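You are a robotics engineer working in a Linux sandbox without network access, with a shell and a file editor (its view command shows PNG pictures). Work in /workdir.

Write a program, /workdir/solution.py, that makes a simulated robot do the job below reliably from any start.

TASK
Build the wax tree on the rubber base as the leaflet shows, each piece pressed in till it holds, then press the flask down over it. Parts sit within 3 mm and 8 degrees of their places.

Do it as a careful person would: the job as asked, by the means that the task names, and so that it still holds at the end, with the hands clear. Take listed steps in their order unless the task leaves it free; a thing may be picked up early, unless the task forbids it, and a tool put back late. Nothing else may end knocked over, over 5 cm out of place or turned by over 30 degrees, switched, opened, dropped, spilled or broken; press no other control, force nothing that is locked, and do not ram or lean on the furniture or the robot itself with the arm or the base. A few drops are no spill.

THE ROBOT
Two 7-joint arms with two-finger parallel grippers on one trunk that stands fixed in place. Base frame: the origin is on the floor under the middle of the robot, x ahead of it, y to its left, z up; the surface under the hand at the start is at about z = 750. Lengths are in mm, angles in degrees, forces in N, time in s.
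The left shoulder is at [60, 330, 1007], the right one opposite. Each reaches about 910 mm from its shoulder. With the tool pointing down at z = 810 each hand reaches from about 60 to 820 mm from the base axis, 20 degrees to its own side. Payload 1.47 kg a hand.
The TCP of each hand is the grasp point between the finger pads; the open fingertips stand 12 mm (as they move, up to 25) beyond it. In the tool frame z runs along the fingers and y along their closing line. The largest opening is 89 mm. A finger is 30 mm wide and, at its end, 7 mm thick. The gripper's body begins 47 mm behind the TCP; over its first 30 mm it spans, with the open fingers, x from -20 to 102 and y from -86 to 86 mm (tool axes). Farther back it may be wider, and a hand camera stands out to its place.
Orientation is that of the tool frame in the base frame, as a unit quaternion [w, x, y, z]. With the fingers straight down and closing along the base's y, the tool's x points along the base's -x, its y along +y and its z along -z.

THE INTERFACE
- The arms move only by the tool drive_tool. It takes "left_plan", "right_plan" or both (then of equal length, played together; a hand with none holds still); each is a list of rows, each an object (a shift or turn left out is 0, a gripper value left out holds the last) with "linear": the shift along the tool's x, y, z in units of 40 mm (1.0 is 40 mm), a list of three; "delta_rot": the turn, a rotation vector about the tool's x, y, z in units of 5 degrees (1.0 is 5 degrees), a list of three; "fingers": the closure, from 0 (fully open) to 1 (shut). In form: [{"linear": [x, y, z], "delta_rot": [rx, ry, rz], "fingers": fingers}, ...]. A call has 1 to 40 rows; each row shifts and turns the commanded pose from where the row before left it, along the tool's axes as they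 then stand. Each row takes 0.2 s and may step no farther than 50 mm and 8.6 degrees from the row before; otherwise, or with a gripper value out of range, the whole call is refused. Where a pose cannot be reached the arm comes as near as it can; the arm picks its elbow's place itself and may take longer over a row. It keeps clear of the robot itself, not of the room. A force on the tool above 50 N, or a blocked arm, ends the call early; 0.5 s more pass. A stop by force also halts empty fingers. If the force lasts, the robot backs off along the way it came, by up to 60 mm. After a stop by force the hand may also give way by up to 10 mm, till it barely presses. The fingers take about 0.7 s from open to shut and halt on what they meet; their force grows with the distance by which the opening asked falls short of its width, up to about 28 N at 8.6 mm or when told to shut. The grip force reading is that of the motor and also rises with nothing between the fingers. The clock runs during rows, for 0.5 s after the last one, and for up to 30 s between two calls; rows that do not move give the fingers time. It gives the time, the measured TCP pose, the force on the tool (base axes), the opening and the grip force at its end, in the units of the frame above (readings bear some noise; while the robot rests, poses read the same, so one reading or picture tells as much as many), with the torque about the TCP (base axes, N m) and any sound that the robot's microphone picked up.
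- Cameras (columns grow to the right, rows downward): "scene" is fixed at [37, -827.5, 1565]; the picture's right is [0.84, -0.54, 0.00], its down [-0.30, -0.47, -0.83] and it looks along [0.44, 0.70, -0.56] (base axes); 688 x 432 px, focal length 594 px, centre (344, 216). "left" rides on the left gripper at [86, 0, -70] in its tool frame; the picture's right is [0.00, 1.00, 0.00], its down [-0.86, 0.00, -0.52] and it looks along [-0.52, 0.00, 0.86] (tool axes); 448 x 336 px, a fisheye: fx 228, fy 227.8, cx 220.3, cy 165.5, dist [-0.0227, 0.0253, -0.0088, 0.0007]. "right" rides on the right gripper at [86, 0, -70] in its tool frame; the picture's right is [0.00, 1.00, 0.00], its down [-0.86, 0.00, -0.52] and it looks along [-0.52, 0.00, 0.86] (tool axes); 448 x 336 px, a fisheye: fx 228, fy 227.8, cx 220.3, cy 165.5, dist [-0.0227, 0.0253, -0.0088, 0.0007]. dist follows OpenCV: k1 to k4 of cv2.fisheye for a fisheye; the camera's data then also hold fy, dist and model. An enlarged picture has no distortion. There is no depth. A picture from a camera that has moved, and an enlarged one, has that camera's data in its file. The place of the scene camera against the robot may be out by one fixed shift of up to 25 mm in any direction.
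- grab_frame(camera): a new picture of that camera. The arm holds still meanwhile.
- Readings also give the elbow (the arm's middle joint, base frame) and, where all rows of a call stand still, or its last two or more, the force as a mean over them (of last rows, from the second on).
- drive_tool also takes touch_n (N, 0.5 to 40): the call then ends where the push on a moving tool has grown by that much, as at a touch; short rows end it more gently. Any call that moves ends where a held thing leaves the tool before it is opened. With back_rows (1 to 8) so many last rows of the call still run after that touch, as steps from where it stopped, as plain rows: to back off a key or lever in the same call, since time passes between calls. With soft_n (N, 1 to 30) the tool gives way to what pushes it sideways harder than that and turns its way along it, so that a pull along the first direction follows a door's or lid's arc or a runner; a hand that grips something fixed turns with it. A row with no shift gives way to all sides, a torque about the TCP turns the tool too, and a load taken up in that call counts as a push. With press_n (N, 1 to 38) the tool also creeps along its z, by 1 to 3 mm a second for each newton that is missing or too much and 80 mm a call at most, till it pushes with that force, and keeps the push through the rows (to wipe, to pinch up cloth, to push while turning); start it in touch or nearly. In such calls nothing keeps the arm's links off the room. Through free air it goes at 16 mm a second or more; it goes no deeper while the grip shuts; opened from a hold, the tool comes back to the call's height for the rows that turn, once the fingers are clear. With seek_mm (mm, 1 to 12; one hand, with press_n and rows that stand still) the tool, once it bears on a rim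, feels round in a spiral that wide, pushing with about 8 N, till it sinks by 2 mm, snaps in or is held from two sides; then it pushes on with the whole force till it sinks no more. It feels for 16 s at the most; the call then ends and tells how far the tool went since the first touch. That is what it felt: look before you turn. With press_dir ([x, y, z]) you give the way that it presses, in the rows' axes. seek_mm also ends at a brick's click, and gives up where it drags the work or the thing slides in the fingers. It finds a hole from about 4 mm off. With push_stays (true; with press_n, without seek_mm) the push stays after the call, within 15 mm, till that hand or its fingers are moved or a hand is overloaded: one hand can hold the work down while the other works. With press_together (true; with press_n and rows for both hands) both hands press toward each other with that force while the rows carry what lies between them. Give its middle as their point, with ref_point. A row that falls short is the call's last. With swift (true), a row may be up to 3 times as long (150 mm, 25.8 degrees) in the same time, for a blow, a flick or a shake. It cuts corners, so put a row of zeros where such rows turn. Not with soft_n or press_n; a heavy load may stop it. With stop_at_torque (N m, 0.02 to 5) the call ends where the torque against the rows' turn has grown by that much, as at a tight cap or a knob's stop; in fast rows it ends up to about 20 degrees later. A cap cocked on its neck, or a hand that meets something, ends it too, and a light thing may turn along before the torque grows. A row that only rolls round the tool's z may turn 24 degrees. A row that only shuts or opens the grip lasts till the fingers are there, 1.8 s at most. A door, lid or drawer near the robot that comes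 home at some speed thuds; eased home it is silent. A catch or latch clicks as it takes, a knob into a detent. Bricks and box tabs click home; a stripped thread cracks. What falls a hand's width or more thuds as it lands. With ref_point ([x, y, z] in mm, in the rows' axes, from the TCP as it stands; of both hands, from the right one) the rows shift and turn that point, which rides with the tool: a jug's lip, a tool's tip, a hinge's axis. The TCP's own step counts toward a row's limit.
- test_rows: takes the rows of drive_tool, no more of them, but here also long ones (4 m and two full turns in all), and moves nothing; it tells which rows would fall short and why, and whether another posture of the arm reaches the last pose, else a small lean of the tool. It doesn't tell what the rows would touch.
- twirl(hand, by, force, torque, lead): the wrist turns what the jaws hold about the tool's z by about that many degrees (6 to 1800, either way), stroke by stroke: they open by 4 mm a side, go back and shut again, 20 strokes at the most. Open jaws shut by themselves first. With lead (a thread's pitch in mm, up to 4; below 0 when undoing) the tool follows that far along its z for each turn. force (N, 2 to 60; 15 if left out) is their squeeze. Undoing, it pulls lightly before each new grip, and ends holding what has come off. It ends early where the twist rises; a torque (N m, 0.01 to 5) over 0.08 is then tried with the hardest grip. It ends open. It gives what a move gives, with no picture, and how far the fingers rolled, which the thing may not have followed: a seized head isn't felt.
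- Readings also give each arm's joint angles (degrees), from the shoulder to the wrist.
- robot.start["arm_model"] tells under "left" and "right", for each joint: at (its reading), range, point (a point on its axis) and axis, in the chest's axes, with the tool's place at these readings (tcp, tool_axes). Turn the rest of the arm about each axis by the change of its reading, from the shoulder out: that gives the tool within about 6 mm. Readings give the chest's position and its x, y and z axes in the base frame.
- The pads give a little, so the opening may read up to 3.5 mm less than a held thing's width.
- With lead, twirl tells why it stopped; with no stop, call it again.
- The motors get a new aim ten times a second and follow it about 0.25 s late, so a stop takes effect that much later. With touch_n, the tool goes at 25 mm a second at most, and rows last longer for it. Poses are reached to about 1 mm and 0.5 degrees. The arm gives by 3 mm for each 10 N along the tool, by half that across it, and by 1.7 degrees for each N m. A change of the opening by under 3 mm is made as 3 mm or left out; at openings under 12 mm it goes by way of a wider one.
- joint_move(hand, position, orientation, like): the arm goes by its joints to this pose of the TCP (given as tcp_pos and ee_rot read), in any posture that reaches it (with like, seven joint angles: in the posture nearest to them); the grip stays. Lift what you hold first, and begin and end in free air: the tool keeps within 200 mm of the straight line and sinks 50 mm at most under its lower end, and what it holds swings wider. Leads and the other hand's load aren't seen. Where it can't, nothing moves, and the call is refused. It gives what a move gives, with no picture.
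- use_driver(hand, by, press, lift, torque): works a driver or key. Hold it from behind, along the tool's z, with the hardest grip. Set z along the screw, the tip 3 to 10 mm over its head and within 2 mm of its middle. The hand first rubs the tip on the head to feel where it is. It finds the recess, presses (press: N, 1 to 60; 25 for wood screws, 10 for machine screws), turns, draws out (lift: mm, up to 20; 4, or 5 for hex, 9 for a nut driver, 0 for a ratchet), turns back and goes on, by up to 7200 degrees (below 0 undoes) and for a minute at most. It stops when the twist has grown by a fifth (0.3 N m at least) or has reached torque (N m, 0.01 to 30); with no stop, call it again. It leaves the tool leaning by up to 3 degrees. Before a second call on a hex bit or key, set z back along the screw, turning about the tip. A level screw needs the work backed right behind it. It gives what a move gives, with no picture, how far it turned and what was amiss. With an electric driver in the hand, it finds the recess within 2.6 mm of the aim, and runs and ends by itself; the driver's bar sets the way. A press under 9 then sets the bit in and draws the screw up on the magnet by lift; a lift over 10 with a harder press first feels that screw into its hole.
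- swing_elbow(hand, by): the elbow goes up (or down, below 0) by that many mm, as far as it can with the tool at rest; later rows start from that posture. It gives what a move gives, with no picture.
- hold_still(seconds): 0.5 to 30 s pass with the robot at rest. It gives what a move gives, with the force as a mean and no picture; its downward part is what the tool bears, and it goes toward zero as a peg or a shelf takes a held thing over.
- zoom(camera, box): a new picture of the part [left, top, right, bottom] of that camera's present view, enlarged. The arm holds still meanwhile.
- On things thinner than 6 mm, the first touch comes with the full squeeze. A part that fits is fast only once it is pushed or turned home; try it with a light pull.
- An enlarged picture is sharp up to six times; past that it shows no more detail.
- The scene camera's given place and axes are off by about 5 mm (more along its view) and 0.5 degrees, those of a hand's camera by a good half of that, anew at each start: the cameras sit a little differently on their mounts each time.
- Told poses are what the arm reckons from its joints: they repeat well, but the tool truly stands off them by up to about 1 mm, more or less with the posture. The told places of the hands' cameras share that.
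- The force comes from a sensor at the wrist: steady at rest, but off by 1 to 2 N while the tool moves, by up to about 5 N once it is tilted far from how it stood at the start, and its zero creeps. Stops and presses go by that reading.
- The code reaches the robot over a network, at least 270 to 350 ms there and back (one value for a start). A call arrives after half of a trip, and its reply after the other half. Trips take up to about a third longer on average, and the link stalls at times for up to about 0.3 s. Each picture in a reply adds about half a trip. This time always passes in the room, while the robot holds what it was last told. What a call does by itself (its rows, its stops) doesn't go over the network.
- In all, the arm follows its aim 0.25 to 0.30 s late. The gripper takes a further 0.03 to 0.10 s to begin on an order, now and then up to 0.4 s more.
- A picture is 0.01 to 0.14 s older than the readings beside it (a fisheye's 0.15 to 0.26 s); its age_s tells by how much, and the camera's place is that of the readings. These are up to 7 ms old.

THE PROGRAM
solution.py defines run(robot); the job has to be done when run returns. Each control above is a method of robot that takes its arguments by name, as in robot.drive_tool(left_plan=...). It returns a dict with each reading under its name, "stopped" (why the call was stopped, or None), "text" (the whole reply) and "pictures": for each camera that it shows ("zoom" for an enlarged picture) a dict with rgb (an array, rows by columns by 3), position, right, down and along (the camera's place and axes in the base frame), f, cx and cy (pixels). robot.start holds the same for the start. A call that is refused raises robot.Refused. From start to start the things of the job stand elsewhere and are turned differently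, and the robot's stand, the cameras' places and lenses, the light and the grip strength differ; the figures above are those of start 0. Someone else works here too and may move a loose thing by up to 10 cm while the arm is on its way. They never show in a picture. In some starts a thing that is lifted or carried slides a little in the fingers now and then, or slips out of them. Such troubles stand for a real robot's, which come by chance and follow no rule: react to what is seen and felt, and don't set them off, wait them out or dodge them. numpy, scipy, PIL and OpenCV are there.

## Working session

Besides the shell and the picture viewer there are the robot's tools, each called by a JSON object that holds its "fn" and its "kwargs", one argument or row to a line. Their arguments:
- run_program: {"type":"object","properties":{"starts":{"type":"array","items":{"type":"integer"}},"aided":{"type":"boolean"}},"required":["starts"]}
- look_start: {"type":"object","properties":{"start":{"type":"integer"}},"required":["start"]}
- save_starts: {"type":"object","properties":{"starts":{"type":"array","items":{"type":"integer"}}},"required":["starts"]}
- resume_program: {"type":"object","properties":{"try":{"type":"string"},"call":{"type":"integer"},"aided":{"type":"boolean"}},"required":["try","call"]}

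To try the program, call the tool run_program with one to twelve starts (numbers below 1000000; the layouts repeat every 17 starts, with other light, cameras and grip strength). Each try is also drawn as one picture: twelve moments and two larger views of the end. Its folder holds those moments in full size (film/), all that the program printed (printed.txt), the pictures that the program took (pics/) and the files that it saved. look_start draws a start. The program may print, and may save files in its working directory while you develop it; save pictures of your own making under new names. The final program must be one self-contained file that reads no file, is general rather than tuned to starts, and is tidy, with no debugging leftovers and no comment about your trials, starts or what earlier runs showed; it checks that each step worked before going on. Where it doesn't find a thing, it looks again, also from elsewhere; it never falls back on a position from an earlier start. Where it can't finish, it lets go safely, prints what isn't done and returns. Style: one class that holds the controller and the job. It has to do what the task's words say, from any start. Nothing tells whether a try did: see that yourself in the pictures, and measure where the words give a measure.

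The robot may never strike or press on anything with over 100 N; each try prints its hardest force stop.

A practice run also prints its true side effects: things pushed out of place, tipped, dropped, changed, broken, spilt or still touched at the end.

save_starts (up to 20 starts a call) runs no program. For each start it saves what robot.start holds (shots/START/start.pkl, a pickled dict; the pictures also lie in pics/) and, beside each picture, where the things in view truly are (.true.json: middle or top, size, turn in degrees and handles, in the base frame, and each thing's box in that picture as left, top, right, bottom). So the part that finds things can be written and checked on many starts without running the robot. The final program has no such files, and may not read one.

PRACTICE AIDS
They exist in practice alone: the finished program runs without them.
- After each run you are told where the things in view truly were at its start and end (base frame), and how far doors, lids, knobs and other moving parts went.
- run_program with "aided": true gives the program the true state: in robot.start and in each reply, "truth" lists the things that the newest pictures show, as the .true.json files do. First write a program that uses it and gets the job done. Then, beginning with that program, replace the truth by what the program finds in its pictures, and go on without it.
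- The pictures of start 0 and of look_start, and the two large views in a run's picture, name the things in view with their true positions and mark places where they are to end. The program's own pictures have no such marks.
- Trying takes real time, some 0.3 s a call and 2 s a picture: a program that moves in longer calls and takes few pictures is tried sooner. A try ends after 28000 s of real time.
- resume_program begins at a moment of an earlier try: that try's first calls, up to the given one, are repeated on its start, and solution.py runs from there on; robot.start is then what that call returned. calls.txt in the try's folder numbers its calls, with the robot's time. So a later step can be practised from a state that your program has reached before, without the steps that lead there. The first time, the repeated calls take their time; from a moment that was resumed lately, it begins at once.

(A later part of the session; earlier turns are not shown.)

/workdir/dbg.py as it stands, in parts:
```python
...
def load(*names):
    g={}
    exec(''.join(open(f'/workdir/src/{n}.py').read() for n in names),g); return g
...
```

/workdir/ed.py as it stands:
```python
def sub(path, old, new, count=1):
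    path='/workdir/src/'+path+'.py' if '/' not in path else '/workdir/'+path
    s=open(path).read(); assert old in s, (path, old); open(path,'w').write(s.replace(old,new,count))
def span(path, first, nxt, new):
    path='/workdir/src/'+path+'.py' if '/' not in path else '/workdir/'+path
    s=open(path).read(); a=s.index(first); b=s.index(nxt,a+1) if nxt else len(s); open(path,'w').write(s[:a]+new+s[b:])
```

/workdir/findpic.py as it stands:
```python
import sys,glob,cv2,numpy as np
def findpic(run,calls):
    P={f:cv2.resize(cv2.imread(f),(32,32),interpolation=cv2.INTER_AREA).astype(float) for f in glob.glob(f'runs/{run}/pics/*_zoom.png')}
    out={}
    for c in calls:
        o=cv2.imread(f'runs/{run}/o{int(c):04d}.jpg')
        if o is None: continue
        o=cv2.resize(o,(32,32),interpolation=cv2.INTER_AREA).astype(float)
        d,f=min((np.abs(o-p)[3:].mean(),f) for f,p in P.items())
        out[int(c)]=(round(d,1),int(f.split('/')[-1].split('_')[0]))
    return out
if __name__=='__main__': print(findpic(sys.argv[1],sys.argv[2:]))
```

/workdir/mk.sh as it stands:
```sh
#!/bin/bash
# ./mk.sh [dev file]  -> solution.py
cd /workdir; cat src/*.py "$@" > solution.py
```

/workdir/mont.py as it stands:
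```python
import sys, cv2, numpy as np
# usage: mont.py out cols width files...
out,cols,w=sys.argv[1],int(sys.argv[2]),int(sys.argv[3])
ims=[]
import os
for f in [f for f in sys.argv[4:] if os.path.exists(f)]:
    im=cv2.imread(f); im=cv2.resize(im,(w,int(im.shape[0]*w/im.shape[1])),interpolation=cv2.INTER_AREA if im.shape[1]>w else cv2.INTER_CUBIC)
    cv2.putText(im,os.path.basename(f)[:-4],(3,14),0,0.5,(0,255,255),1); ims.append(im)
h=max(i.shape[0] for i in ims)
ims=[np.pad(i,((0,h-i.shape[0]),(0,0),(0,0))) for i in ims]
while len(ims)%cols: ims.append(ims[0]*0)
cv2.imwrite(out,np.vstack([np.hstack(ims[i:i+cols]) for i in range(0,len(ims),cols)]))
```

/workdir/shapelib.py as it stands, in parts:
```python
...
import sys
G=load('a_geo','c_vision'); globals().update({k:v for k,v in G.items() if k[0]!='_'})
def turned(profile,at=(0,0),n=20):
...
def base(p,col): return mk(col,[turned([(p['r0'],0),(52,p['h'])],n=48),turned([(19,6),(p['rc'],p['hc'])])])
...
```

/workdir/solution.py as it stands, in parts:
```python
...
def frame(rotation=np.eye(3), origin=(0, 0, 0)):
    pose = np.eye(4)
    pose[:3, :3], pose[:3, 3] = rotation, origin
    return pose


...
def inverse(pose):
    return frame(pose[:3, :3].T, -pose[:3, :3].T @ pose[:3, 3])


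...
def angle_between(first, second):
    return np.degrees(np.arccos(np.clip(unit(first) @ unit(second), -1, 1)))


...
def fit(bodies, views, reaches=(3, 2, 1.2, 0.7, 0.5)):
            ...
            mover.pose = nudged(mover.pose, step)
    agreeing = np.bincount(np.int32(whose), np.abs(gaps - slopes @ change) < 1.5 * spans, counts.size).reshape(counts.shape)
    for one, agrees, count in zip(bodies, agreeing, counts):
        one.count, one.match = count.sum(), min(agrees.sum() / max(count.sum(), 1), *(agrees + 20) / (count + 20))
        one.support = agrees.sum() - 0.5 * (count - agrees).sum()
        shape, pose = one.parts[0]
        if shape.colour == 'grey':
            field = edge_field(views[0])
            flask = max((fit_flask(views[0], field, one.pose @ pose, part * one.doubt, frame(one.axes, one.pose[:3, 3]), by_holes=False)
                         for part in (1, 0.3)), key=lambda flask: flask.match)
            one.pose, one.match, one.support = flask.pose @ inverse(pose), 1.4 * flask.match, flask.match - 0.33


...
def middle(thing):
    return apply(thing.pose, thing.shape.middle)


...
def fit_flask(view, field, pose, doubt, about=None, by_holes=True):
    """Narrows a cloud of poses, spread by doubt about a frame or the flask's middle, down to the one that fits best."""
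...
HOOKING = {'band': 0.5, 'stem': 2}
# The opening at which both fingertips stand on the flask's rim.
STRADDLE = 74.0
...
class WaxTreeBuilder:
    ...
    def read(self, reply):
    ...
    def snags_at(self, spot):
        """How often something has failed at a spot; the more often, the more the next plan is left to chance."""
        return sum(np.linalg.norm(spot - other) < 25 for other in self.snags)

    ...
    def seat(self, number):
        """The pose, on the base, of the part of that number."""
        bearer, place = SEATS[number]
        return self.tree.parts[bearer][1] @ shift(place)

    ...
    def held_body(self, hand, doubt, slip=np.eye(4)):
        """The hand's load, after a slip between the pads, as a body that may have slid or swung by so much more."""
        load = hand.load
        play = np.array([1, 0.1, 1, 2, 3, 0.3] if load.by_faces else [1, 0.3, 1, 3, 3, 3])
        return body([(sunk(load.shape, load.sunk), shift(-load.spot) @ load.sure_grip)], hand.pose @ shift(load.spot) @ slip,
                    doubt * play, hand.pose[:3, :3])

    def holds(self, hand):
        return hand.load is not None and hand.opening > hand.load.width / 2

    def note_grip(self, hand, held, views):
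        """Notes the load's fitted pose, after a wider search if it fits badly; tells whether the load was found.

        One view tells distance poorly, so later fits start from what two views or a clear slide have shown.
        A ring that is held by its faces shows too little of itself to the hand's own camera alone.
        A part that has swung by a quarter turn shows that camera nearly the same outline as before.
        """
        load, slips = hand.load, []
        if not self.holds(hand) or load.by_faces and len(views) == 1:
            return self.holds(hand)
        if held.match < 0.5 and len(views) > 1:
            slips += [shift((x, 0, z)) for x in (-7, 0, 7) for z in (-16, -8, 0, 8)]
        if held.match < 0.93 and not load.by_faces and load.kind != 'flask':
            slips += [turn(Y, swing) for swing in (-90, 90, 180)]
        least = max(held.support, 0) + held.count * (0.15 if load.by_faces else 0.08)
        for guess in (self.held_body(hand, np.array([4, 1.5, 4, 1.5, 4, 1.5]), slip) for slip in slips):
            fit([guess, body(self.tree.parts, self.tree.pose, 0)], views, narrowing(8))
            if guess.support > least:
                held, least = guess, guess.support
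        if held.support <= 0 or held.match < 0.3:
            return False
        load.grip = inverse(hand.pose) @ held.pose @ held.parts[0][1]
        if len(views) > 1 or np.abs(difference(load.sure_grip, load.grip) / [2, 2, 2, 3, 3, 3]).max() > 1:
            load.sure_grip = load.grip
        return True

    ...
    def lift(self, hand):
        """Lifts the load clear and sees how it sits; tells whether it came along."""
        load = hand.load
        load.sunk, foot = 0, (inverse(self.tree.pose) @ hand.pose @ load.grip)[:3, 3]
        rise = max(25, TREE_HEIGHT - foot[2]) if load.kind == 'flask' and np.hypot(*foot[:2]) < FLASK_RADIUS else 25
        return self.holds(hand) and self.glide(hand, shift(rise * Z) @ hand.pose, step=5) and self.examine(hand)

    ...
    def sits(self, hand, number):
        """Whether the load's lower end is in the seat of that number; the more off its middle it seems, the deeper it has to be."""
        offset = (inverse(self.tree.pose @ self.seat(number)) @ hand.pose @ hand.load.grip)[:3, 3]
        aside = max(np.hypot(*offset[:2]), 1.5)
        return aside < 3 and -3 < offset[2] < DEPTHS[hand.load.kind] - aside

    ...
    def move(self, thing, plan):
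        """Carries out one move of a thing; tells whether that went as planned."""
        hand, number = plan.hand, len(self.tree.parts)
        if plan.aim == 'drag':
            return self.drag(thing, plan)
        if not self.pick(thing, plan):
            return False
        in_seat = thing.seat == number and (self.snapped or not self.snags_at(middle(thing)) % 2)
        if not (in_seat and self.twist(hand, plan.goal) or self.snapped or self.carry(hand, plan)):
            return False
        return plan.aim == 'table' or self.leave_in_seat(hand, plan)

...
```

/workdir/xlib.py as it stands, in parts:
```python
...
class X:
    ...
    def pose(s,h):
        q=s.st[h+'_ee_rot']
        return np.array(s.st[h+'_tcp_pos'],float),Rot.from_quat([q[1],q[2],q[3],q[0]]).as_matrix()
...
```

```bash
cd /workdir; for s in 2 3 5 10; do echo == $s; sed -n '/route  flask home/,$p' runs/045_start$s/log.txt | grep -v "touch row\|recover\|===" | cut -c1-165 | head -60 | grep -v "fit sight_up\|tree_stays"; done
```

```text
== 2
[78 175] route  flask home 1 grasps left room 6.0 6.0 ease 20 z[ 0.1 -0.3 -1. ] take[44 45  0 65 -8 55 33] put[  2  35   0  79  15  61 -79] (13s)
[86 203]   fit sight_thing | m1.04 n0 s0 -0.3 2.0 -1.4 0.1 -0.3 -0.6
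[88 207]   fit sight_thing | m0.97 n0 s0 -0.7 -0.3 -0.3 0.0 0.0 0.0
[90 211]  pick True l [ 590.1 -158.   903. ] o6.0 F[ 0.1 -0.3 -0.2] (11s)
[92 214]   fit examine | m0.83 n0 s0 -0.2 0.2 1.0 0.5 0.3 0.2
[92 214]  lift True l [ 590.4 -158.1  927.1] o6.0 F[ 0.   0.2 -3.8] (2s)
[101 234]   GRIP True m0.78 [ 2.2 11.7  2.9 -4.5  1.1 -1. ]
[103 238]   GRIP True m0.63 [ -2.5 -11.9  -2.5   4.5  -1.2   2.3]
[111 251]   lower True l [715.1 246.7 924.7] o6.0 F[ 0.2  0.2 -2.1] tip[ 7.5 -3.1 19.8] (1s)
[112 251]  insert True l [715.1 246.8 924.6] o6.0 F[ 0.2  0.2 -2.1] (26s)
[120 268]   lower True l [752.6 253.9 935. ] o74.0 F[-0.2  0.2  0.8] (1s)
[122 274]    !! stopped drive_tool stopped in row 9 (left hand): the held thing left the tool; the commanded pose is now the measured one
[122 274]   press None l [751.  257.6 888.9] o74.0 F[0.4 0.1 0.3] !! no snap (3s)
[123 277]  press_flask None l [752.3 254.5 958.9] o73.6 F[ 0.   0.1 -0.1] !! no snap (7s)
[124 277]  fit sight_thing | m1.26 n0 s1 0.0 -0.4 -2.9 -0.3 -0.7 -0.1
[124 277] move !! False l [752.4 254.5 958.9] o73.6 F[ 0.   0.1 -0.1] (49s)
[130 287]   fit sight_thing | m1.34 n0 s1 0.5 1.2 0.2 0.3 1.0 0.9
[130 287]  still_seated True  (4s)
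[130 287] locate  flask [749.7 255.6 831.5] tilt 0 s0.00 m1.34 (4s)
[130 287] route  flask home 1 grasps left room 6.0 6.0 ease 22 z[ 0.3 -0.  -1. ] take[10 37  0 78 -3 49 12] put[10 36  0 79 -3 49 11] (1s)
[135 296]   fit sight_thing | m1.17 n0 s1 1.0 -2.0 -0.6 -1.1 -1.6 0.2
[137 300]   fit sight_thing | m1.06 n0 s0 0.1 -0.1 0.5 0.1 0.0 -0.0
[139 305]  pick True l [744.6 214.1 909.4] o6.0 F[ 0.6 -0.1  0.4] (7s)
[140 306]  twist True l [743.5 214.  909.7] o6.0 F[ 1.1 -0.5  0.4] (1s)
[148 322]   lower True l [752.2 254.1 928.1] o74.0 F[0.  0.1 0.9] (1s)
[149 326]    heard: snap 22.0 [('heard', 'snap')]
[149 326]   press None l [754.5 254.  917. ] o75.6 F[ 0.2  0.1 15.5] (1s)
[150 328]   !! stopped drive_tool stopped in row 4 (left hand): the held thing left the tool; the commanded pose is now the measured one
[151 329]  press_flask None l [752.4 254.4 958.2] o73.6 F[0.1 0.  0. ] (6s)
[152 329]  fit sight_thing | m1.26 n0 s1 1.4 0.0 -3.8 -0.1 -1.1 0.3
[152 329] move True l [752.4 254.3 958.3] o73.6 F[0.1 0.  0. ] (15s)
[152 329] flask True
[161 345] END
== 3
[79 179] route  flask home 1 grasps left room 6.0 6.0 ease 24 z[ 0.  0. -1.] take[ 67  46 -39  69  28  73 119] put[ -20   31   40   91  -22   65 -123] (11s)
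[87 209]   fit sight_thing | m1.13 n0 s0 -1.6 0.0 -1.6 -0.1 0.2 0.2
[89 213]   fit sight_thing | m0.96 n0 s0 -0.1 -0.9 -0.8 -0.0 -0.0 -0.0
[91 217]  pick True l [ 531.1 -120.6  902.6] o5.6 F[-0.2 -0.1  0.3] (12s)
[93 219]   fit examine | m0.96 n0 s0 0.0 0.1 2.3 -0.5 0.3 -0.8
[93 219]   GRIP True m0.96 [ 0.2  1.4  2.7 -0.5  0.3 -0.8]
[93 219]  lift True l [ 531.5 -120.5  927.7] o5.6 F[-0.4 -0.1 -3.4] (2s)
[113 258]   lower True l [637.7 194.6 925.2] o5.6 F[-0.6  0.4 -1.5] tip[ 2.7 -7.2 20.2] (1s)
[114 258]  insert True l [637.8 194.8 925.1] o5.6 F[-0.6  0.4 -1.5] (26s)
[122 279]   lower False l [656.1 165.8 920.3] o74.1 F[-0.2  0.1  0.5] (1s)
[123 281]  press_flask None l [655.7 165.6 958.7] o74.1 F[-0.4  0.   0.3] !! no snap (5s)
[124 281]  fit sight_thing | m0.79 n0 s0 -0.4 -4.3 -0.8 -1.4 2.2 -0.3
[124 281] move !! False l [655.8 165.8 958.5] o74.1 F[-0.4  0.   0.3] (48s)
[129 289]   fit sight_thing | m1.41 n0 s1 2.9 -2.9 5.5 -10.5 -6.2 0.8
[129 289]  still_seated True  (3s)
[129 289] locate  flask [653.3 173.7 837.1] tilt 13 s0.00 m1.41 (3s)
[129 289] route  flask home 1 grasps left room 6.0 6.0 ease 17 z[ 0. -0. -1.] take[ -32   26   45  103   -9   51 -135] put[ -19   31   40   91  -22   65 -123] (1s)
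[136 303]   fit sight_thing | m1.21 n0 s1 0.4 -0.5 1.4 -0.5 0.4 1.0
[138 307]   fit sight_thing | m1.08 n0 s0 -0.3 0.2 -0.4 0.0 0.3 0.2
[140 311]  pick True l [626.7 226.  904.7] o5.6 F[ 0.  -1.   0.7] (8s)
[141 312]  twist True l [627.9 226.8 904.6] o5.6 F[-0.7 -1.   0.5] (1s)
[149 331]   lower False l [655.8 165.5 920.7] o74.1 F[-0.5  0.1  0.5] (1s)
[150 333]  press_flask None l [656.4 165.5 958.3] o74.1 F[-0.3  0.   0.3] !! no snap (5s)
[151 333]  fit sight_thing | m0.78 n0 s0 0.4 -4.5 -3.4 -2.4 1.5 -1.3
[151 333] move !! False l [656.6 165.5 958.1] o74.1 F[-0.3  0.   0.3] (15s)
[180 377] survey None missing 0 wall 638 front 686 (49s)
[183 409]   fit sight_thing | m1.40 n0 s1 1.5 -2.7 8.0 -9.8 -4.3 -0.1
[183 409]  still_seated True  (8s)
[183 409] locate  flask [654.4 174.2 836.9] tilt 12 s0.00 m1.40 (8s)
[183 409] route  flask home 1 grasps left room 6.0 6.0 ease 25 z[ 0. -0. -1.] take[ 12  19   0 102  13  53 -56] put[ 18  25   0  92   0  62 -41] (1s)
[188 419]   fit sight_thing | m1.15 n0 s0 -1.3 -1.8 1.1 -1.5 0.0 0.4
[190 423]   fit sight_thing | m1.11 n0 s0 0.6 -0.2 0.1 -0.1 -0.3 0.1
[192 427]  pick True l [611.8 172.3 916. ] o5.6 F[ 0.4 -0.4  0.9] (6s)
[194 434]   fit examine | m0.78 n0 s0 -0.3 0.1 -0.3 -0.1 -0.6 -2.0
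[194 434]   GRIP True m0.78 [-3.2  0.5 -0.2 -0.1 -0.6 -2. ]
[194 434]  lift True l [ 612.7  171.4 1064.6] o5.6 F[-0.1  0.2 -2.9] (4s)
[211 467]   lower False l [618.1 145.8 909.7] o5.6 F[-0.2  0.4 -2.9] tip[-0.5  0.4  7.4] (2s)
[212 467]   sits True l [618.3 145.6 909.6] o5.6 F[-0.2  0.4 -2.9] tip[-0.2  0.7  7.7] (0s)
[212 467]  insert True l [618.3 145.6 909.6] o5.6 F[-0.2  0.4 -2.9] (21s)
[220 485]   lower True l [656.  166.3 926.3] o74.1 F[-0.5  0.6  1.6] (1s)
[221 488]    heard: snap 22.0 [('heard', 'snap')]
[221 488]   press None l [659.7 173.9 917.6] o78.0 F[ 1.2  8.3 13.4] (1s)
[222 491]  press_flask None l [651.1 159.4 948.1] o74.3 F[-0.3  0.6  0.5] (6s)
== 5
[90 199] route  flask home 1 grasps left room 6.0 6.0 ease 18 z[-0. -0. -1.] take[ 42  46   0  59   0  73 -62] put[ 13  28   0  87   0  63 -91] (6s)
[97 223]   fit sight_thing | m0.84 n0 s0 0.8 0.6 -0.8 -0.3 0.1 0.1
[99 226]   fit sight_thing | m0.81 n0 s0 0.4 0.0 -0.2 -0.0 0.1 -0.2
[101 230]  pick True l [ 557.5 -126.1  903.5] o5.7 F[-0.4  0.8  0.2] (10s)
[103 233]   fit examine | m0.78 n0 s0 -0.2 -0.1 0.4 -1.0 -0.1 -0.7
[103 233]   GRIP True m0.78 [-0.9  2.4  1.1 -1.  -0.1 -0.7]
[103 233]  lift True l [ 557.  -126.2  927.7] o5.7 F[-0.4  0.4 -3.4] (2s)
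[120 266]   lower True l [643.2 195.6 925.5] o5.7 F[ 0.2  0.1 -2. ] tip[-5.4  5.7 20.6] (1s)
[121 266]  insert True l [643.2 195.8 925.6] o5.7 F[ 0.2  0.1 -2. ] (23s)
[129 282]   lower True l [690.  179.2 935.8] o74.1 F[-0.2  0.6  0.7] (1s)
[130 286]   press None l [689.7 179.3 902.3] o73.7 F[0.2 0.8 0.1] !! no snap (1s)
[131 288]  press_flask None l [690.3 179.7 957.7] o73.7 F[0.1 0.5 0. ] !! no snap (6s)
[132 288]  fit sight_thing | m1.18 n0 s1 1.2 1.5 3.1 8.3 3.0 0.8
[132 288] move !! False l [690.4 179.5 957.6] o73.7 F[0.1 0.5 0. ] (43s)
[161 332] survey None missing 0 wall 588 front 758 (48s)
[164 364]   fit sight_thing | m1.27 n0 s1 -5.5 3.7 2.9 1.3 4.6 -4.4
[164 364]  still_seated True  (8s)
[164 364] locate  flask [694.5 171.8 838.6] tilt 12 s0.00 m1.27 (8s)
[164 364] route  flask home 1 grasps left room 6.0 6.0 ease 17 z[-0.  0. -1.] take[ 18  43   0  60  -7  85 -72] put[ 14  29   0  86   0  64 -74] (1s)
[169 374]   fit sight_thing | m1.20 n0 s1 0.5 1.8 0.7 -0.2 -0.5 -0.5
[171 378]   fit sight_thing | m1.10 n0 s0 -0.7 -0.3 -0.4 -0.3 0.2 0.3
[173 382]  pick True l [660.9 162.2 919.9] o5.7 F[ 0.8 -0.1 -0.5] (7s)
[174 384]  twist True l [662.1 161.2 919.4] o5.7 F[ 0.  -0.9 -0.3] (1s)
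[182 400]   lower True l [689.  179.7 933.4] o74.5 F[-0.1  0.2  0.4] (1s)
[183 403]   press None l [690.2 177.8 889.3] o75.2 F[-2.1  0.4  8. ] !! no snap (1s)
[184 405]  press_flask None l [689.2 181.  952.2] o74.1 F[ 0.2  0.3 -0.6] !! no snap (6s)
[185 405]  fit sight_thing | m1.17 n0 s1 1.5 1.9 3.5 8.0 2.1 1.3
[185 405] move !! False l [689.4 180.8 952.2] o74.1 F[ 0.2  0.3 -0.6] (15s)
[190 415]   fit sight_thing | m1.23 n0 s1 -4.2 2.2 2.0 1.6 2.8 -0.7
[190 415]  still_seated True  (4s)
[190 415] locate  flask [693.6 171.2 838.4] tilt 11 s0.00 m1.23 (4s)
[190 415] route  flask home 1 grasps left room 6.0 6.0 ease 16 z[-0.  0. -1.] take[  -5   48   39   60  -35   88 -119] put[ -18   38   40   81  -25   69 -124] (1s)
[196 427]   fit sight_thing | m1.16 n0 s0 -0.7 0.7 -0.2 -0.4 0.5 0.8
[198 431]   fit sight_thing | m1.11 n0 s0 -0.4 -0.2 0.1 -0.1 0.1 0.2
[200 435]  pick True l [678.9 195.4 922.7] o5.3 F[-0.1 -0.7 -0.5] (7s)
[202 441]   fit examine | m1.00 n0 s0 0.1 0.1 0.1 -0.5 -0.9 -1.4
[202 441]   GRIP True m1.00 [-3.2  1.4  0.5 -0.5 -0.9 -1.4]
[202 441]  lift True l [ 678.3  196.5 1024.4] o5.3 F[-0.5  0.6 -3.4] (4s)
[208 448]  insert !! False l [ 609.1  226.4 1117.5] o5.3 F[ 0.1  0.5 -3.6] (4s)
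[210 452]   fit examine | m0.92 n0 s0 0.0 -0.1 0.5 -0.0 0.2 -0.1
[210 452]  lift True l [ 608.4  227.  1142.9] o5.3 F[ 0.1  0.  -4.1] (2s)
[217 465]  search_tree True  (8s)
[235 504]   lower False l [668.8 217.4 911.3] o5.3 F[-0.3  0.7 -2. ] tip[-0.1 -0.2  9.1] (2s)
[236 504]   sits True l [669.  217.4 911.3] o5.3 F[-0.3  0.7 -2. ] tip[-0.1 -0.2  8.8] (0s)
== 10
[78 175] route  flask home 1 grasps left room 6.0 6.0 ease 18 z[ 0.  -0.3 -1. ] take[ 28  30   0  85 -13  71 123] put[ 17  35   0  78  15  60 -74] (12s)
[86 204]   fit sight_thing | m1.07 n0 s0 -1.0 -1.8 -2.0 0.1 0.0 -0.1
[88 207]   fit sight_thing | m1.00 n0 s0 0.0 0.3 -0.5 0.0 0.0 -0.0
[90 212]  pick True l [592.7  93.9 901.6] o6.5 F[-1.   0.2  0.6] (11s)
[92 214]   fit examine | m0.98 n0 s0 -0.8 0.3 1.9 0.9 -0.3 -1.4
[92 214]   GRIP True m0.98 [-2.6 -0.9  1.   0.9 -0.3 -1.4]
[92 214]  lift True l [592.3  94.  927.5] o6.5 F[-0.3 -0.2 -2.9] (2s)
[111 252]   lower True l [674.7  82.8 923.7] o6.5 F[-0.1 -0.4 -1.3] tip[ 2.1  7.5 19.3] (2s)
[112 252]  insert True l [674.7  83.  923.9] o6.5 F[-0.1 -0.4 -1.3] (25s)
[120 271]   lower False l [723.9  83.2 921.9] o74.4 F[-0.2  0.   0.2] (1s)
[121 274]  press_flask None l [722.8  83.7 958.4] o74.4 F[-0.5  0.2  0.3] !! no snap (5s)
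[122 274]  fit sight_thing | m0.90 n0 s0 2.2 0.1 1.9 10.8 -1.9 2.8
[122 274] move !! False l [722.9  83.7 958.5] o74.4 F[-0.5  0.2  0.3] (47s)
[127 282]   fit sight_thing | m0.76 n0 s0 -2.5 1.2 -3.1 0.9 3.8 0.7
[127 282]  still_seated True  (3s)
[127 282] locate  flask [718.4  72.2 831.4] tilt 12 s0.00 m0.76 (3s)
[127 282] route  flask home 1 grasps left room 6.0 6.0 ease 25 z[ 0.1 -0.2 -1. ] take[ 24  43   0  64   0  67 -42] put[ 19  34   0  82  13  54 -57] (1s)
[132 292]   fit sight_thing | m1.15 n0 s0 -0.4 -2.5 5.4 -2.0 -1.6 -0.4
[134 296]   fit sight_thing | m1.07 n0 s0 -0.5 -0.2 0.3 0.1 0.4 -0.3
[136 300]  pick True l [677.1  45.7 912.2] o7.2 F[ 0.9  0.5 -0.1] (6s)
[137 301]  twist True l [676.6  46.5 912.4] o7.2 F[ 1.4 -0.2  0.1] (1s)
[145 320]   lower False l [724.2  82.7 920.7] o73.7 F[-0.4  0.3  0.2] (1s)
[146 322]  press_flask None l [722.5  84.4 959.2] o73.7 F[-0.2  0.2  0.5] !! no snap (5s)
[147 322]  fit sight_thing | m0.89 n0 s0 1.3 -0.4 2.1 10.7 -1.5 0.2
[147 322] move !! False l [722.4  84.3 959.3] o73.7 F[-0.2  0.2  0.5] (14s)
[181 378] survey None missing 0 wall 536 front 848 (48s)
[185 409]   fit sight_thing | m0.76 n0 s0 -2.2 4.6 0.4 1.9 3.2 0.6
[185 409]  still_seated True  (7s)
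[185 409] locate  flask [717.3  74.1 834.8] tilt 13 s0.00 m0.76 (7s)
[185 409] route  flask home 1 grasps left room 6.0 6.0 ease 19 z[ 0.2  0.2 -1. ] take[ 29  46   0  60 -23  75  69] put[ 22  34   0  80 -14  57  65] (1s)
[190 419]   fit sight_thing | m0.86 n0 s0 3.8 2.8 0.0 2.2 -3.7 0.7
[192 423]   fit sight_thing | m0.74 n0 s0 1.0 1.9 0.7 0.7 -0.3 0.2
[194 427]  pick True l [685.3  84.4 915.8] o6.0 F[-1.9 -0.2  0.8] (7s)
[196 435]   fit examine | m0.98 n0 s0 0.1 0.2 -2.3 -0.4 2.3 2.1
[196 435]   GRIP True m0.98 [ 4.  -0.2 -1.2 -0.4  2.3  2.1]
[196 435]  lift True l [ 682.    86.2 1069.6] o6.0 F[-0.5  0.  -3.1] (5s)
[210 460]   GRIP True m0.98 [ 1.6 -2.   3.1  0.8  1.1  0.2]
[212 463]   GRIP True m1.02 [-1.8  2.1 -3.3 -0.8 -1.2 -0.9]
[214 466]   GRIP True m0.98 [ 2.  -2.5  2.5  0.9  1.1  0.4]
[216 468]   GRIP True m1.00 [-2.   2.6 -2.4 -0.9 -1.1 -0.7]
[218 476]   lower True l [690.  118.4 910.3] o6.0 F[-0.7 -0.8 -1.8] tip[ 0.1 -0.9  9.9] (3s)
[219 476]   sits True l [690.1 118.4 910.4] o6.0 F[-0.7 -0.8 -1.8] tip[ 0.5 -0.6 11.1] (0s)
```

```bash
cd /workdir; awk -F'[][ ]' '$2>=92 && $2<=112' runs/045_start2/log.txt | cut -c1-170; python3 mont.py v/m.jpg 4 440 runs/045_start2/o0097.jpg runs/045_start2/o0099.jpg runs/045_start2/o0101.jpg runs/045_start2/o0103.jpg runs/045_start10/o0210.jpg runs/045_start10/o0212.jpg runs/045_start10/o0214.jpg runs/045_start10/o0216.jpg
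```

```text
[92 214]   fit examine | m0.83 n0 s0 -0.2 0.2 1.0 0.5 0.3 0.2
[92 214]  lift True l [ 590.4 -158.1  927.1] o6.0 F[ 0.   0.2 -3.8] (2s)
[95 221]   fit tree_stays | m0.98 n116 s113 -0.2 -0.9 -0.0 0.0 0.0 -0.4
[97 224]   fit sight_up | m0.98 n53 s52 -0.2 0.3 0.0 0.0 -0.0 -0.0 | m0.77 n0 s0 -0.9 0.8 1.6 0.3 0.4 1.1
[99 229]   fit sight_up | m0.95 n62 s58 0.1 -0.0 0.0 0.0 -0.0 -0.0 | m0.70 n0 s0 -1.1 -0.5 3.0 -0.2 0.6 0.4
[101 234]   fit sight_up | m0.99 n70 s68 0.1 0.4 0.0 0.0 -0.0 -0.0 | m0.78 n0 s0 -0.0 0.1 -0.7 -4.5 1.1 -1.0
[101 234]   GRIP True m0.78 [ 2.2 11.7  2.9 -4.5  1.1 -1. ]
[103 238]   fit sight_up | m0.98 n122 s119 0.1 0.1 0.0 0.0 0.0 -0.0 | m0.63 n0 s0 -1.1 0.5 1.2 4.5 -1.2 2.3
[103 238]   GRIP True m0.63 [ -2.5 -11.9  -2.5   4.5  -1.2   2.3]
[105 240]   fit sight_up | m0.98 n119 s116 0.1 -0.0 0.0 0.0 0.0 -0.0 | m0.79 n0 s0 -0.4 0.2 -0.4 -0.1 0.0 0.7
[107 243]   fit sight_up | m0.98 n122 s118 0.0 -0.2 0.0 0.0 -0.0 -0.0 | m0.80 n0 s0 0.0 -0.0 0.1 0.0 0.1 -0.0
[109 246]   fit sight_up | m0.98 n121 s116 -0.1 0.1 0.0 0.0 0.0 0.0 | m0.81 n0 s0 0.7 0.8 -1.4 0.4 -0.1 -0.0
[111 251]    touch row 11
[111 251]   lower True l [715.1 246.7 924.7] o6.0 F[ 0.2  0.2 -2.1] tip[ 7.5 -3.1 19.8] (1s)
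[112 251]   fit sight_up | m0.97 n119 s114 -0.1 0.1 0.0 0.0 -0.0 -0.1 | m0.77 n0 s0 0.1 0.0 -0.1 0.1 0.0 0.1
[112 251]  insert True l [715.1 246.8 924.6] o6.0 F[ 0.2  0.2 -2.1] (26s)
```

View /workdir/v/m.jpg

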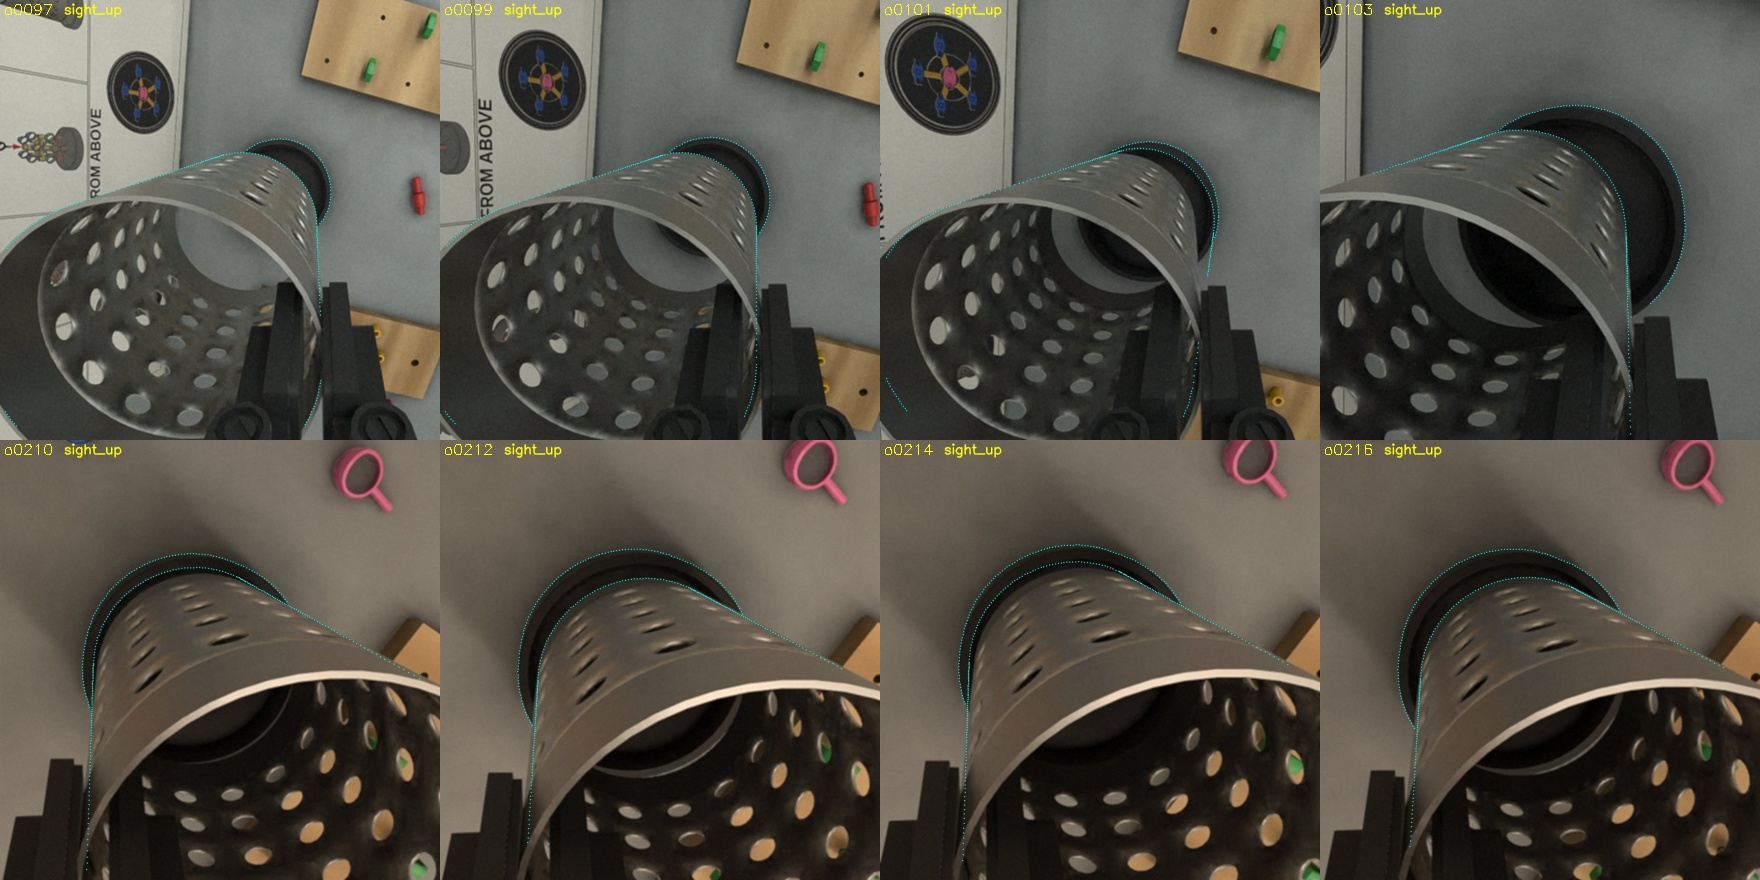

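```bash
cd /workdir; cat > /tmp/e.py <<'E'
from ed import *
sub('e4_handle',"""        play = np.array([1, 0.1, 1, 2, 3, 0.3] if load.by_faces else [1, 0.3, 1, 3, 3, 3])
""","""        play = np.array(PLAY['faces' if load.by_faces else 'wall' if load.kind == 'flask' else 'round'])
""")
sub('e1_control',"# The opening at which both","""# How freely a load shifts and turns between the pads, along the tool's axes, by what they have hold of.
PLAY = {'faces': (1, 0.1, 1, 2, 3, 0.3), 'wall': (1, 0.3, 1, 0.7, 2, 1), 'round': (1, 0.3, 1, 3, 3, 3)}
# The opening at which both""")
sub('e4_handle',"""    def note_grip(self""","""    def foot(self, hand):
        \"\"\"Where the load's lower end is, as seen from the base.\"\"\"
        return (inverse(self.tree.pose) @ hand.pose @ hand.load.grip)[:3, 3]

    def note_grip(self""")
sub('e4_handle',"""        A ring that is held by its faces shows too little of itself to the hand's own camera alone.
        A part that has swung by a quarter turn shows that camera nearly the same outline as before.
""","""        To the hand's own camera a ring that is held by its faces shows too little of itself, the flask's lower
        edge blends with the base's rim close by, and a part that has swung by a quarter turn looks nearly as before.
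""")
sub('e4_handle',"""        if not self.holds(hand) or load.by_faces and len(views) == 1:
            return""","""        unclear = np.linalg.norm(self.foot(hand)) < 100 if load.kind == 'flask' else load.by_faces and len(views) == 1
        if unclear or not self.holds(hand):
            return""")
sub('e4_handle',"load.sunk, foot = 0, (inverse(self.tree.pose) @ hand.pose @ load.grip)[:3, 3]","load.sunk, foot = 0, self.foot(hand)")
sub('e4_handle',"offset = (inverse(self.tree.pose @ self.seat(number)) @ hand.pose @ hand.load.grip)[:3, 3]","offset = self.foot(hand) - self.seat(number)[:3, 3]")
sub('c_vision',"""            flask = max((fit_flask(views[0], field, one.pose @ pose, part * one.doubt, frame(one.axes, one.pose[:3, 3]), by_holes=False)
                         for part in (1, 0.3)), key=lambda flask: flask.match)""",
"""            far, near = (fit_flask(views[0], field, one.pose @ pose, part * one.doubt, frame(one.axes, one.pose[:3, 3]), by_holes=False)
                         for part in (1, 0.3))
            flask = far if far.match > near.match + 0.03 else near""")
sub('e5_job',"""        in_seat = thing.seat == number and (self.snapped or not self.snags_at(middle(thing)) % 2)
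""","""        sits_well = angle_between(thing.pose[:3, 2], Z) < 3 and not self.snags_at(middle(thing)) % 2
        in_seat = thing.seat == number and (self.snapped or sits_well)
""")
E
PYTHONPATH=.:$PYTHONPATH python3 /tmp/e.py; ./mk.sh dev/harness.py; python3 -c "import ast;ast.parse(open('solution.py').read())"; rm -rf bak/src_046; cp -r src bak/src_046
```

```text
(no output)
```

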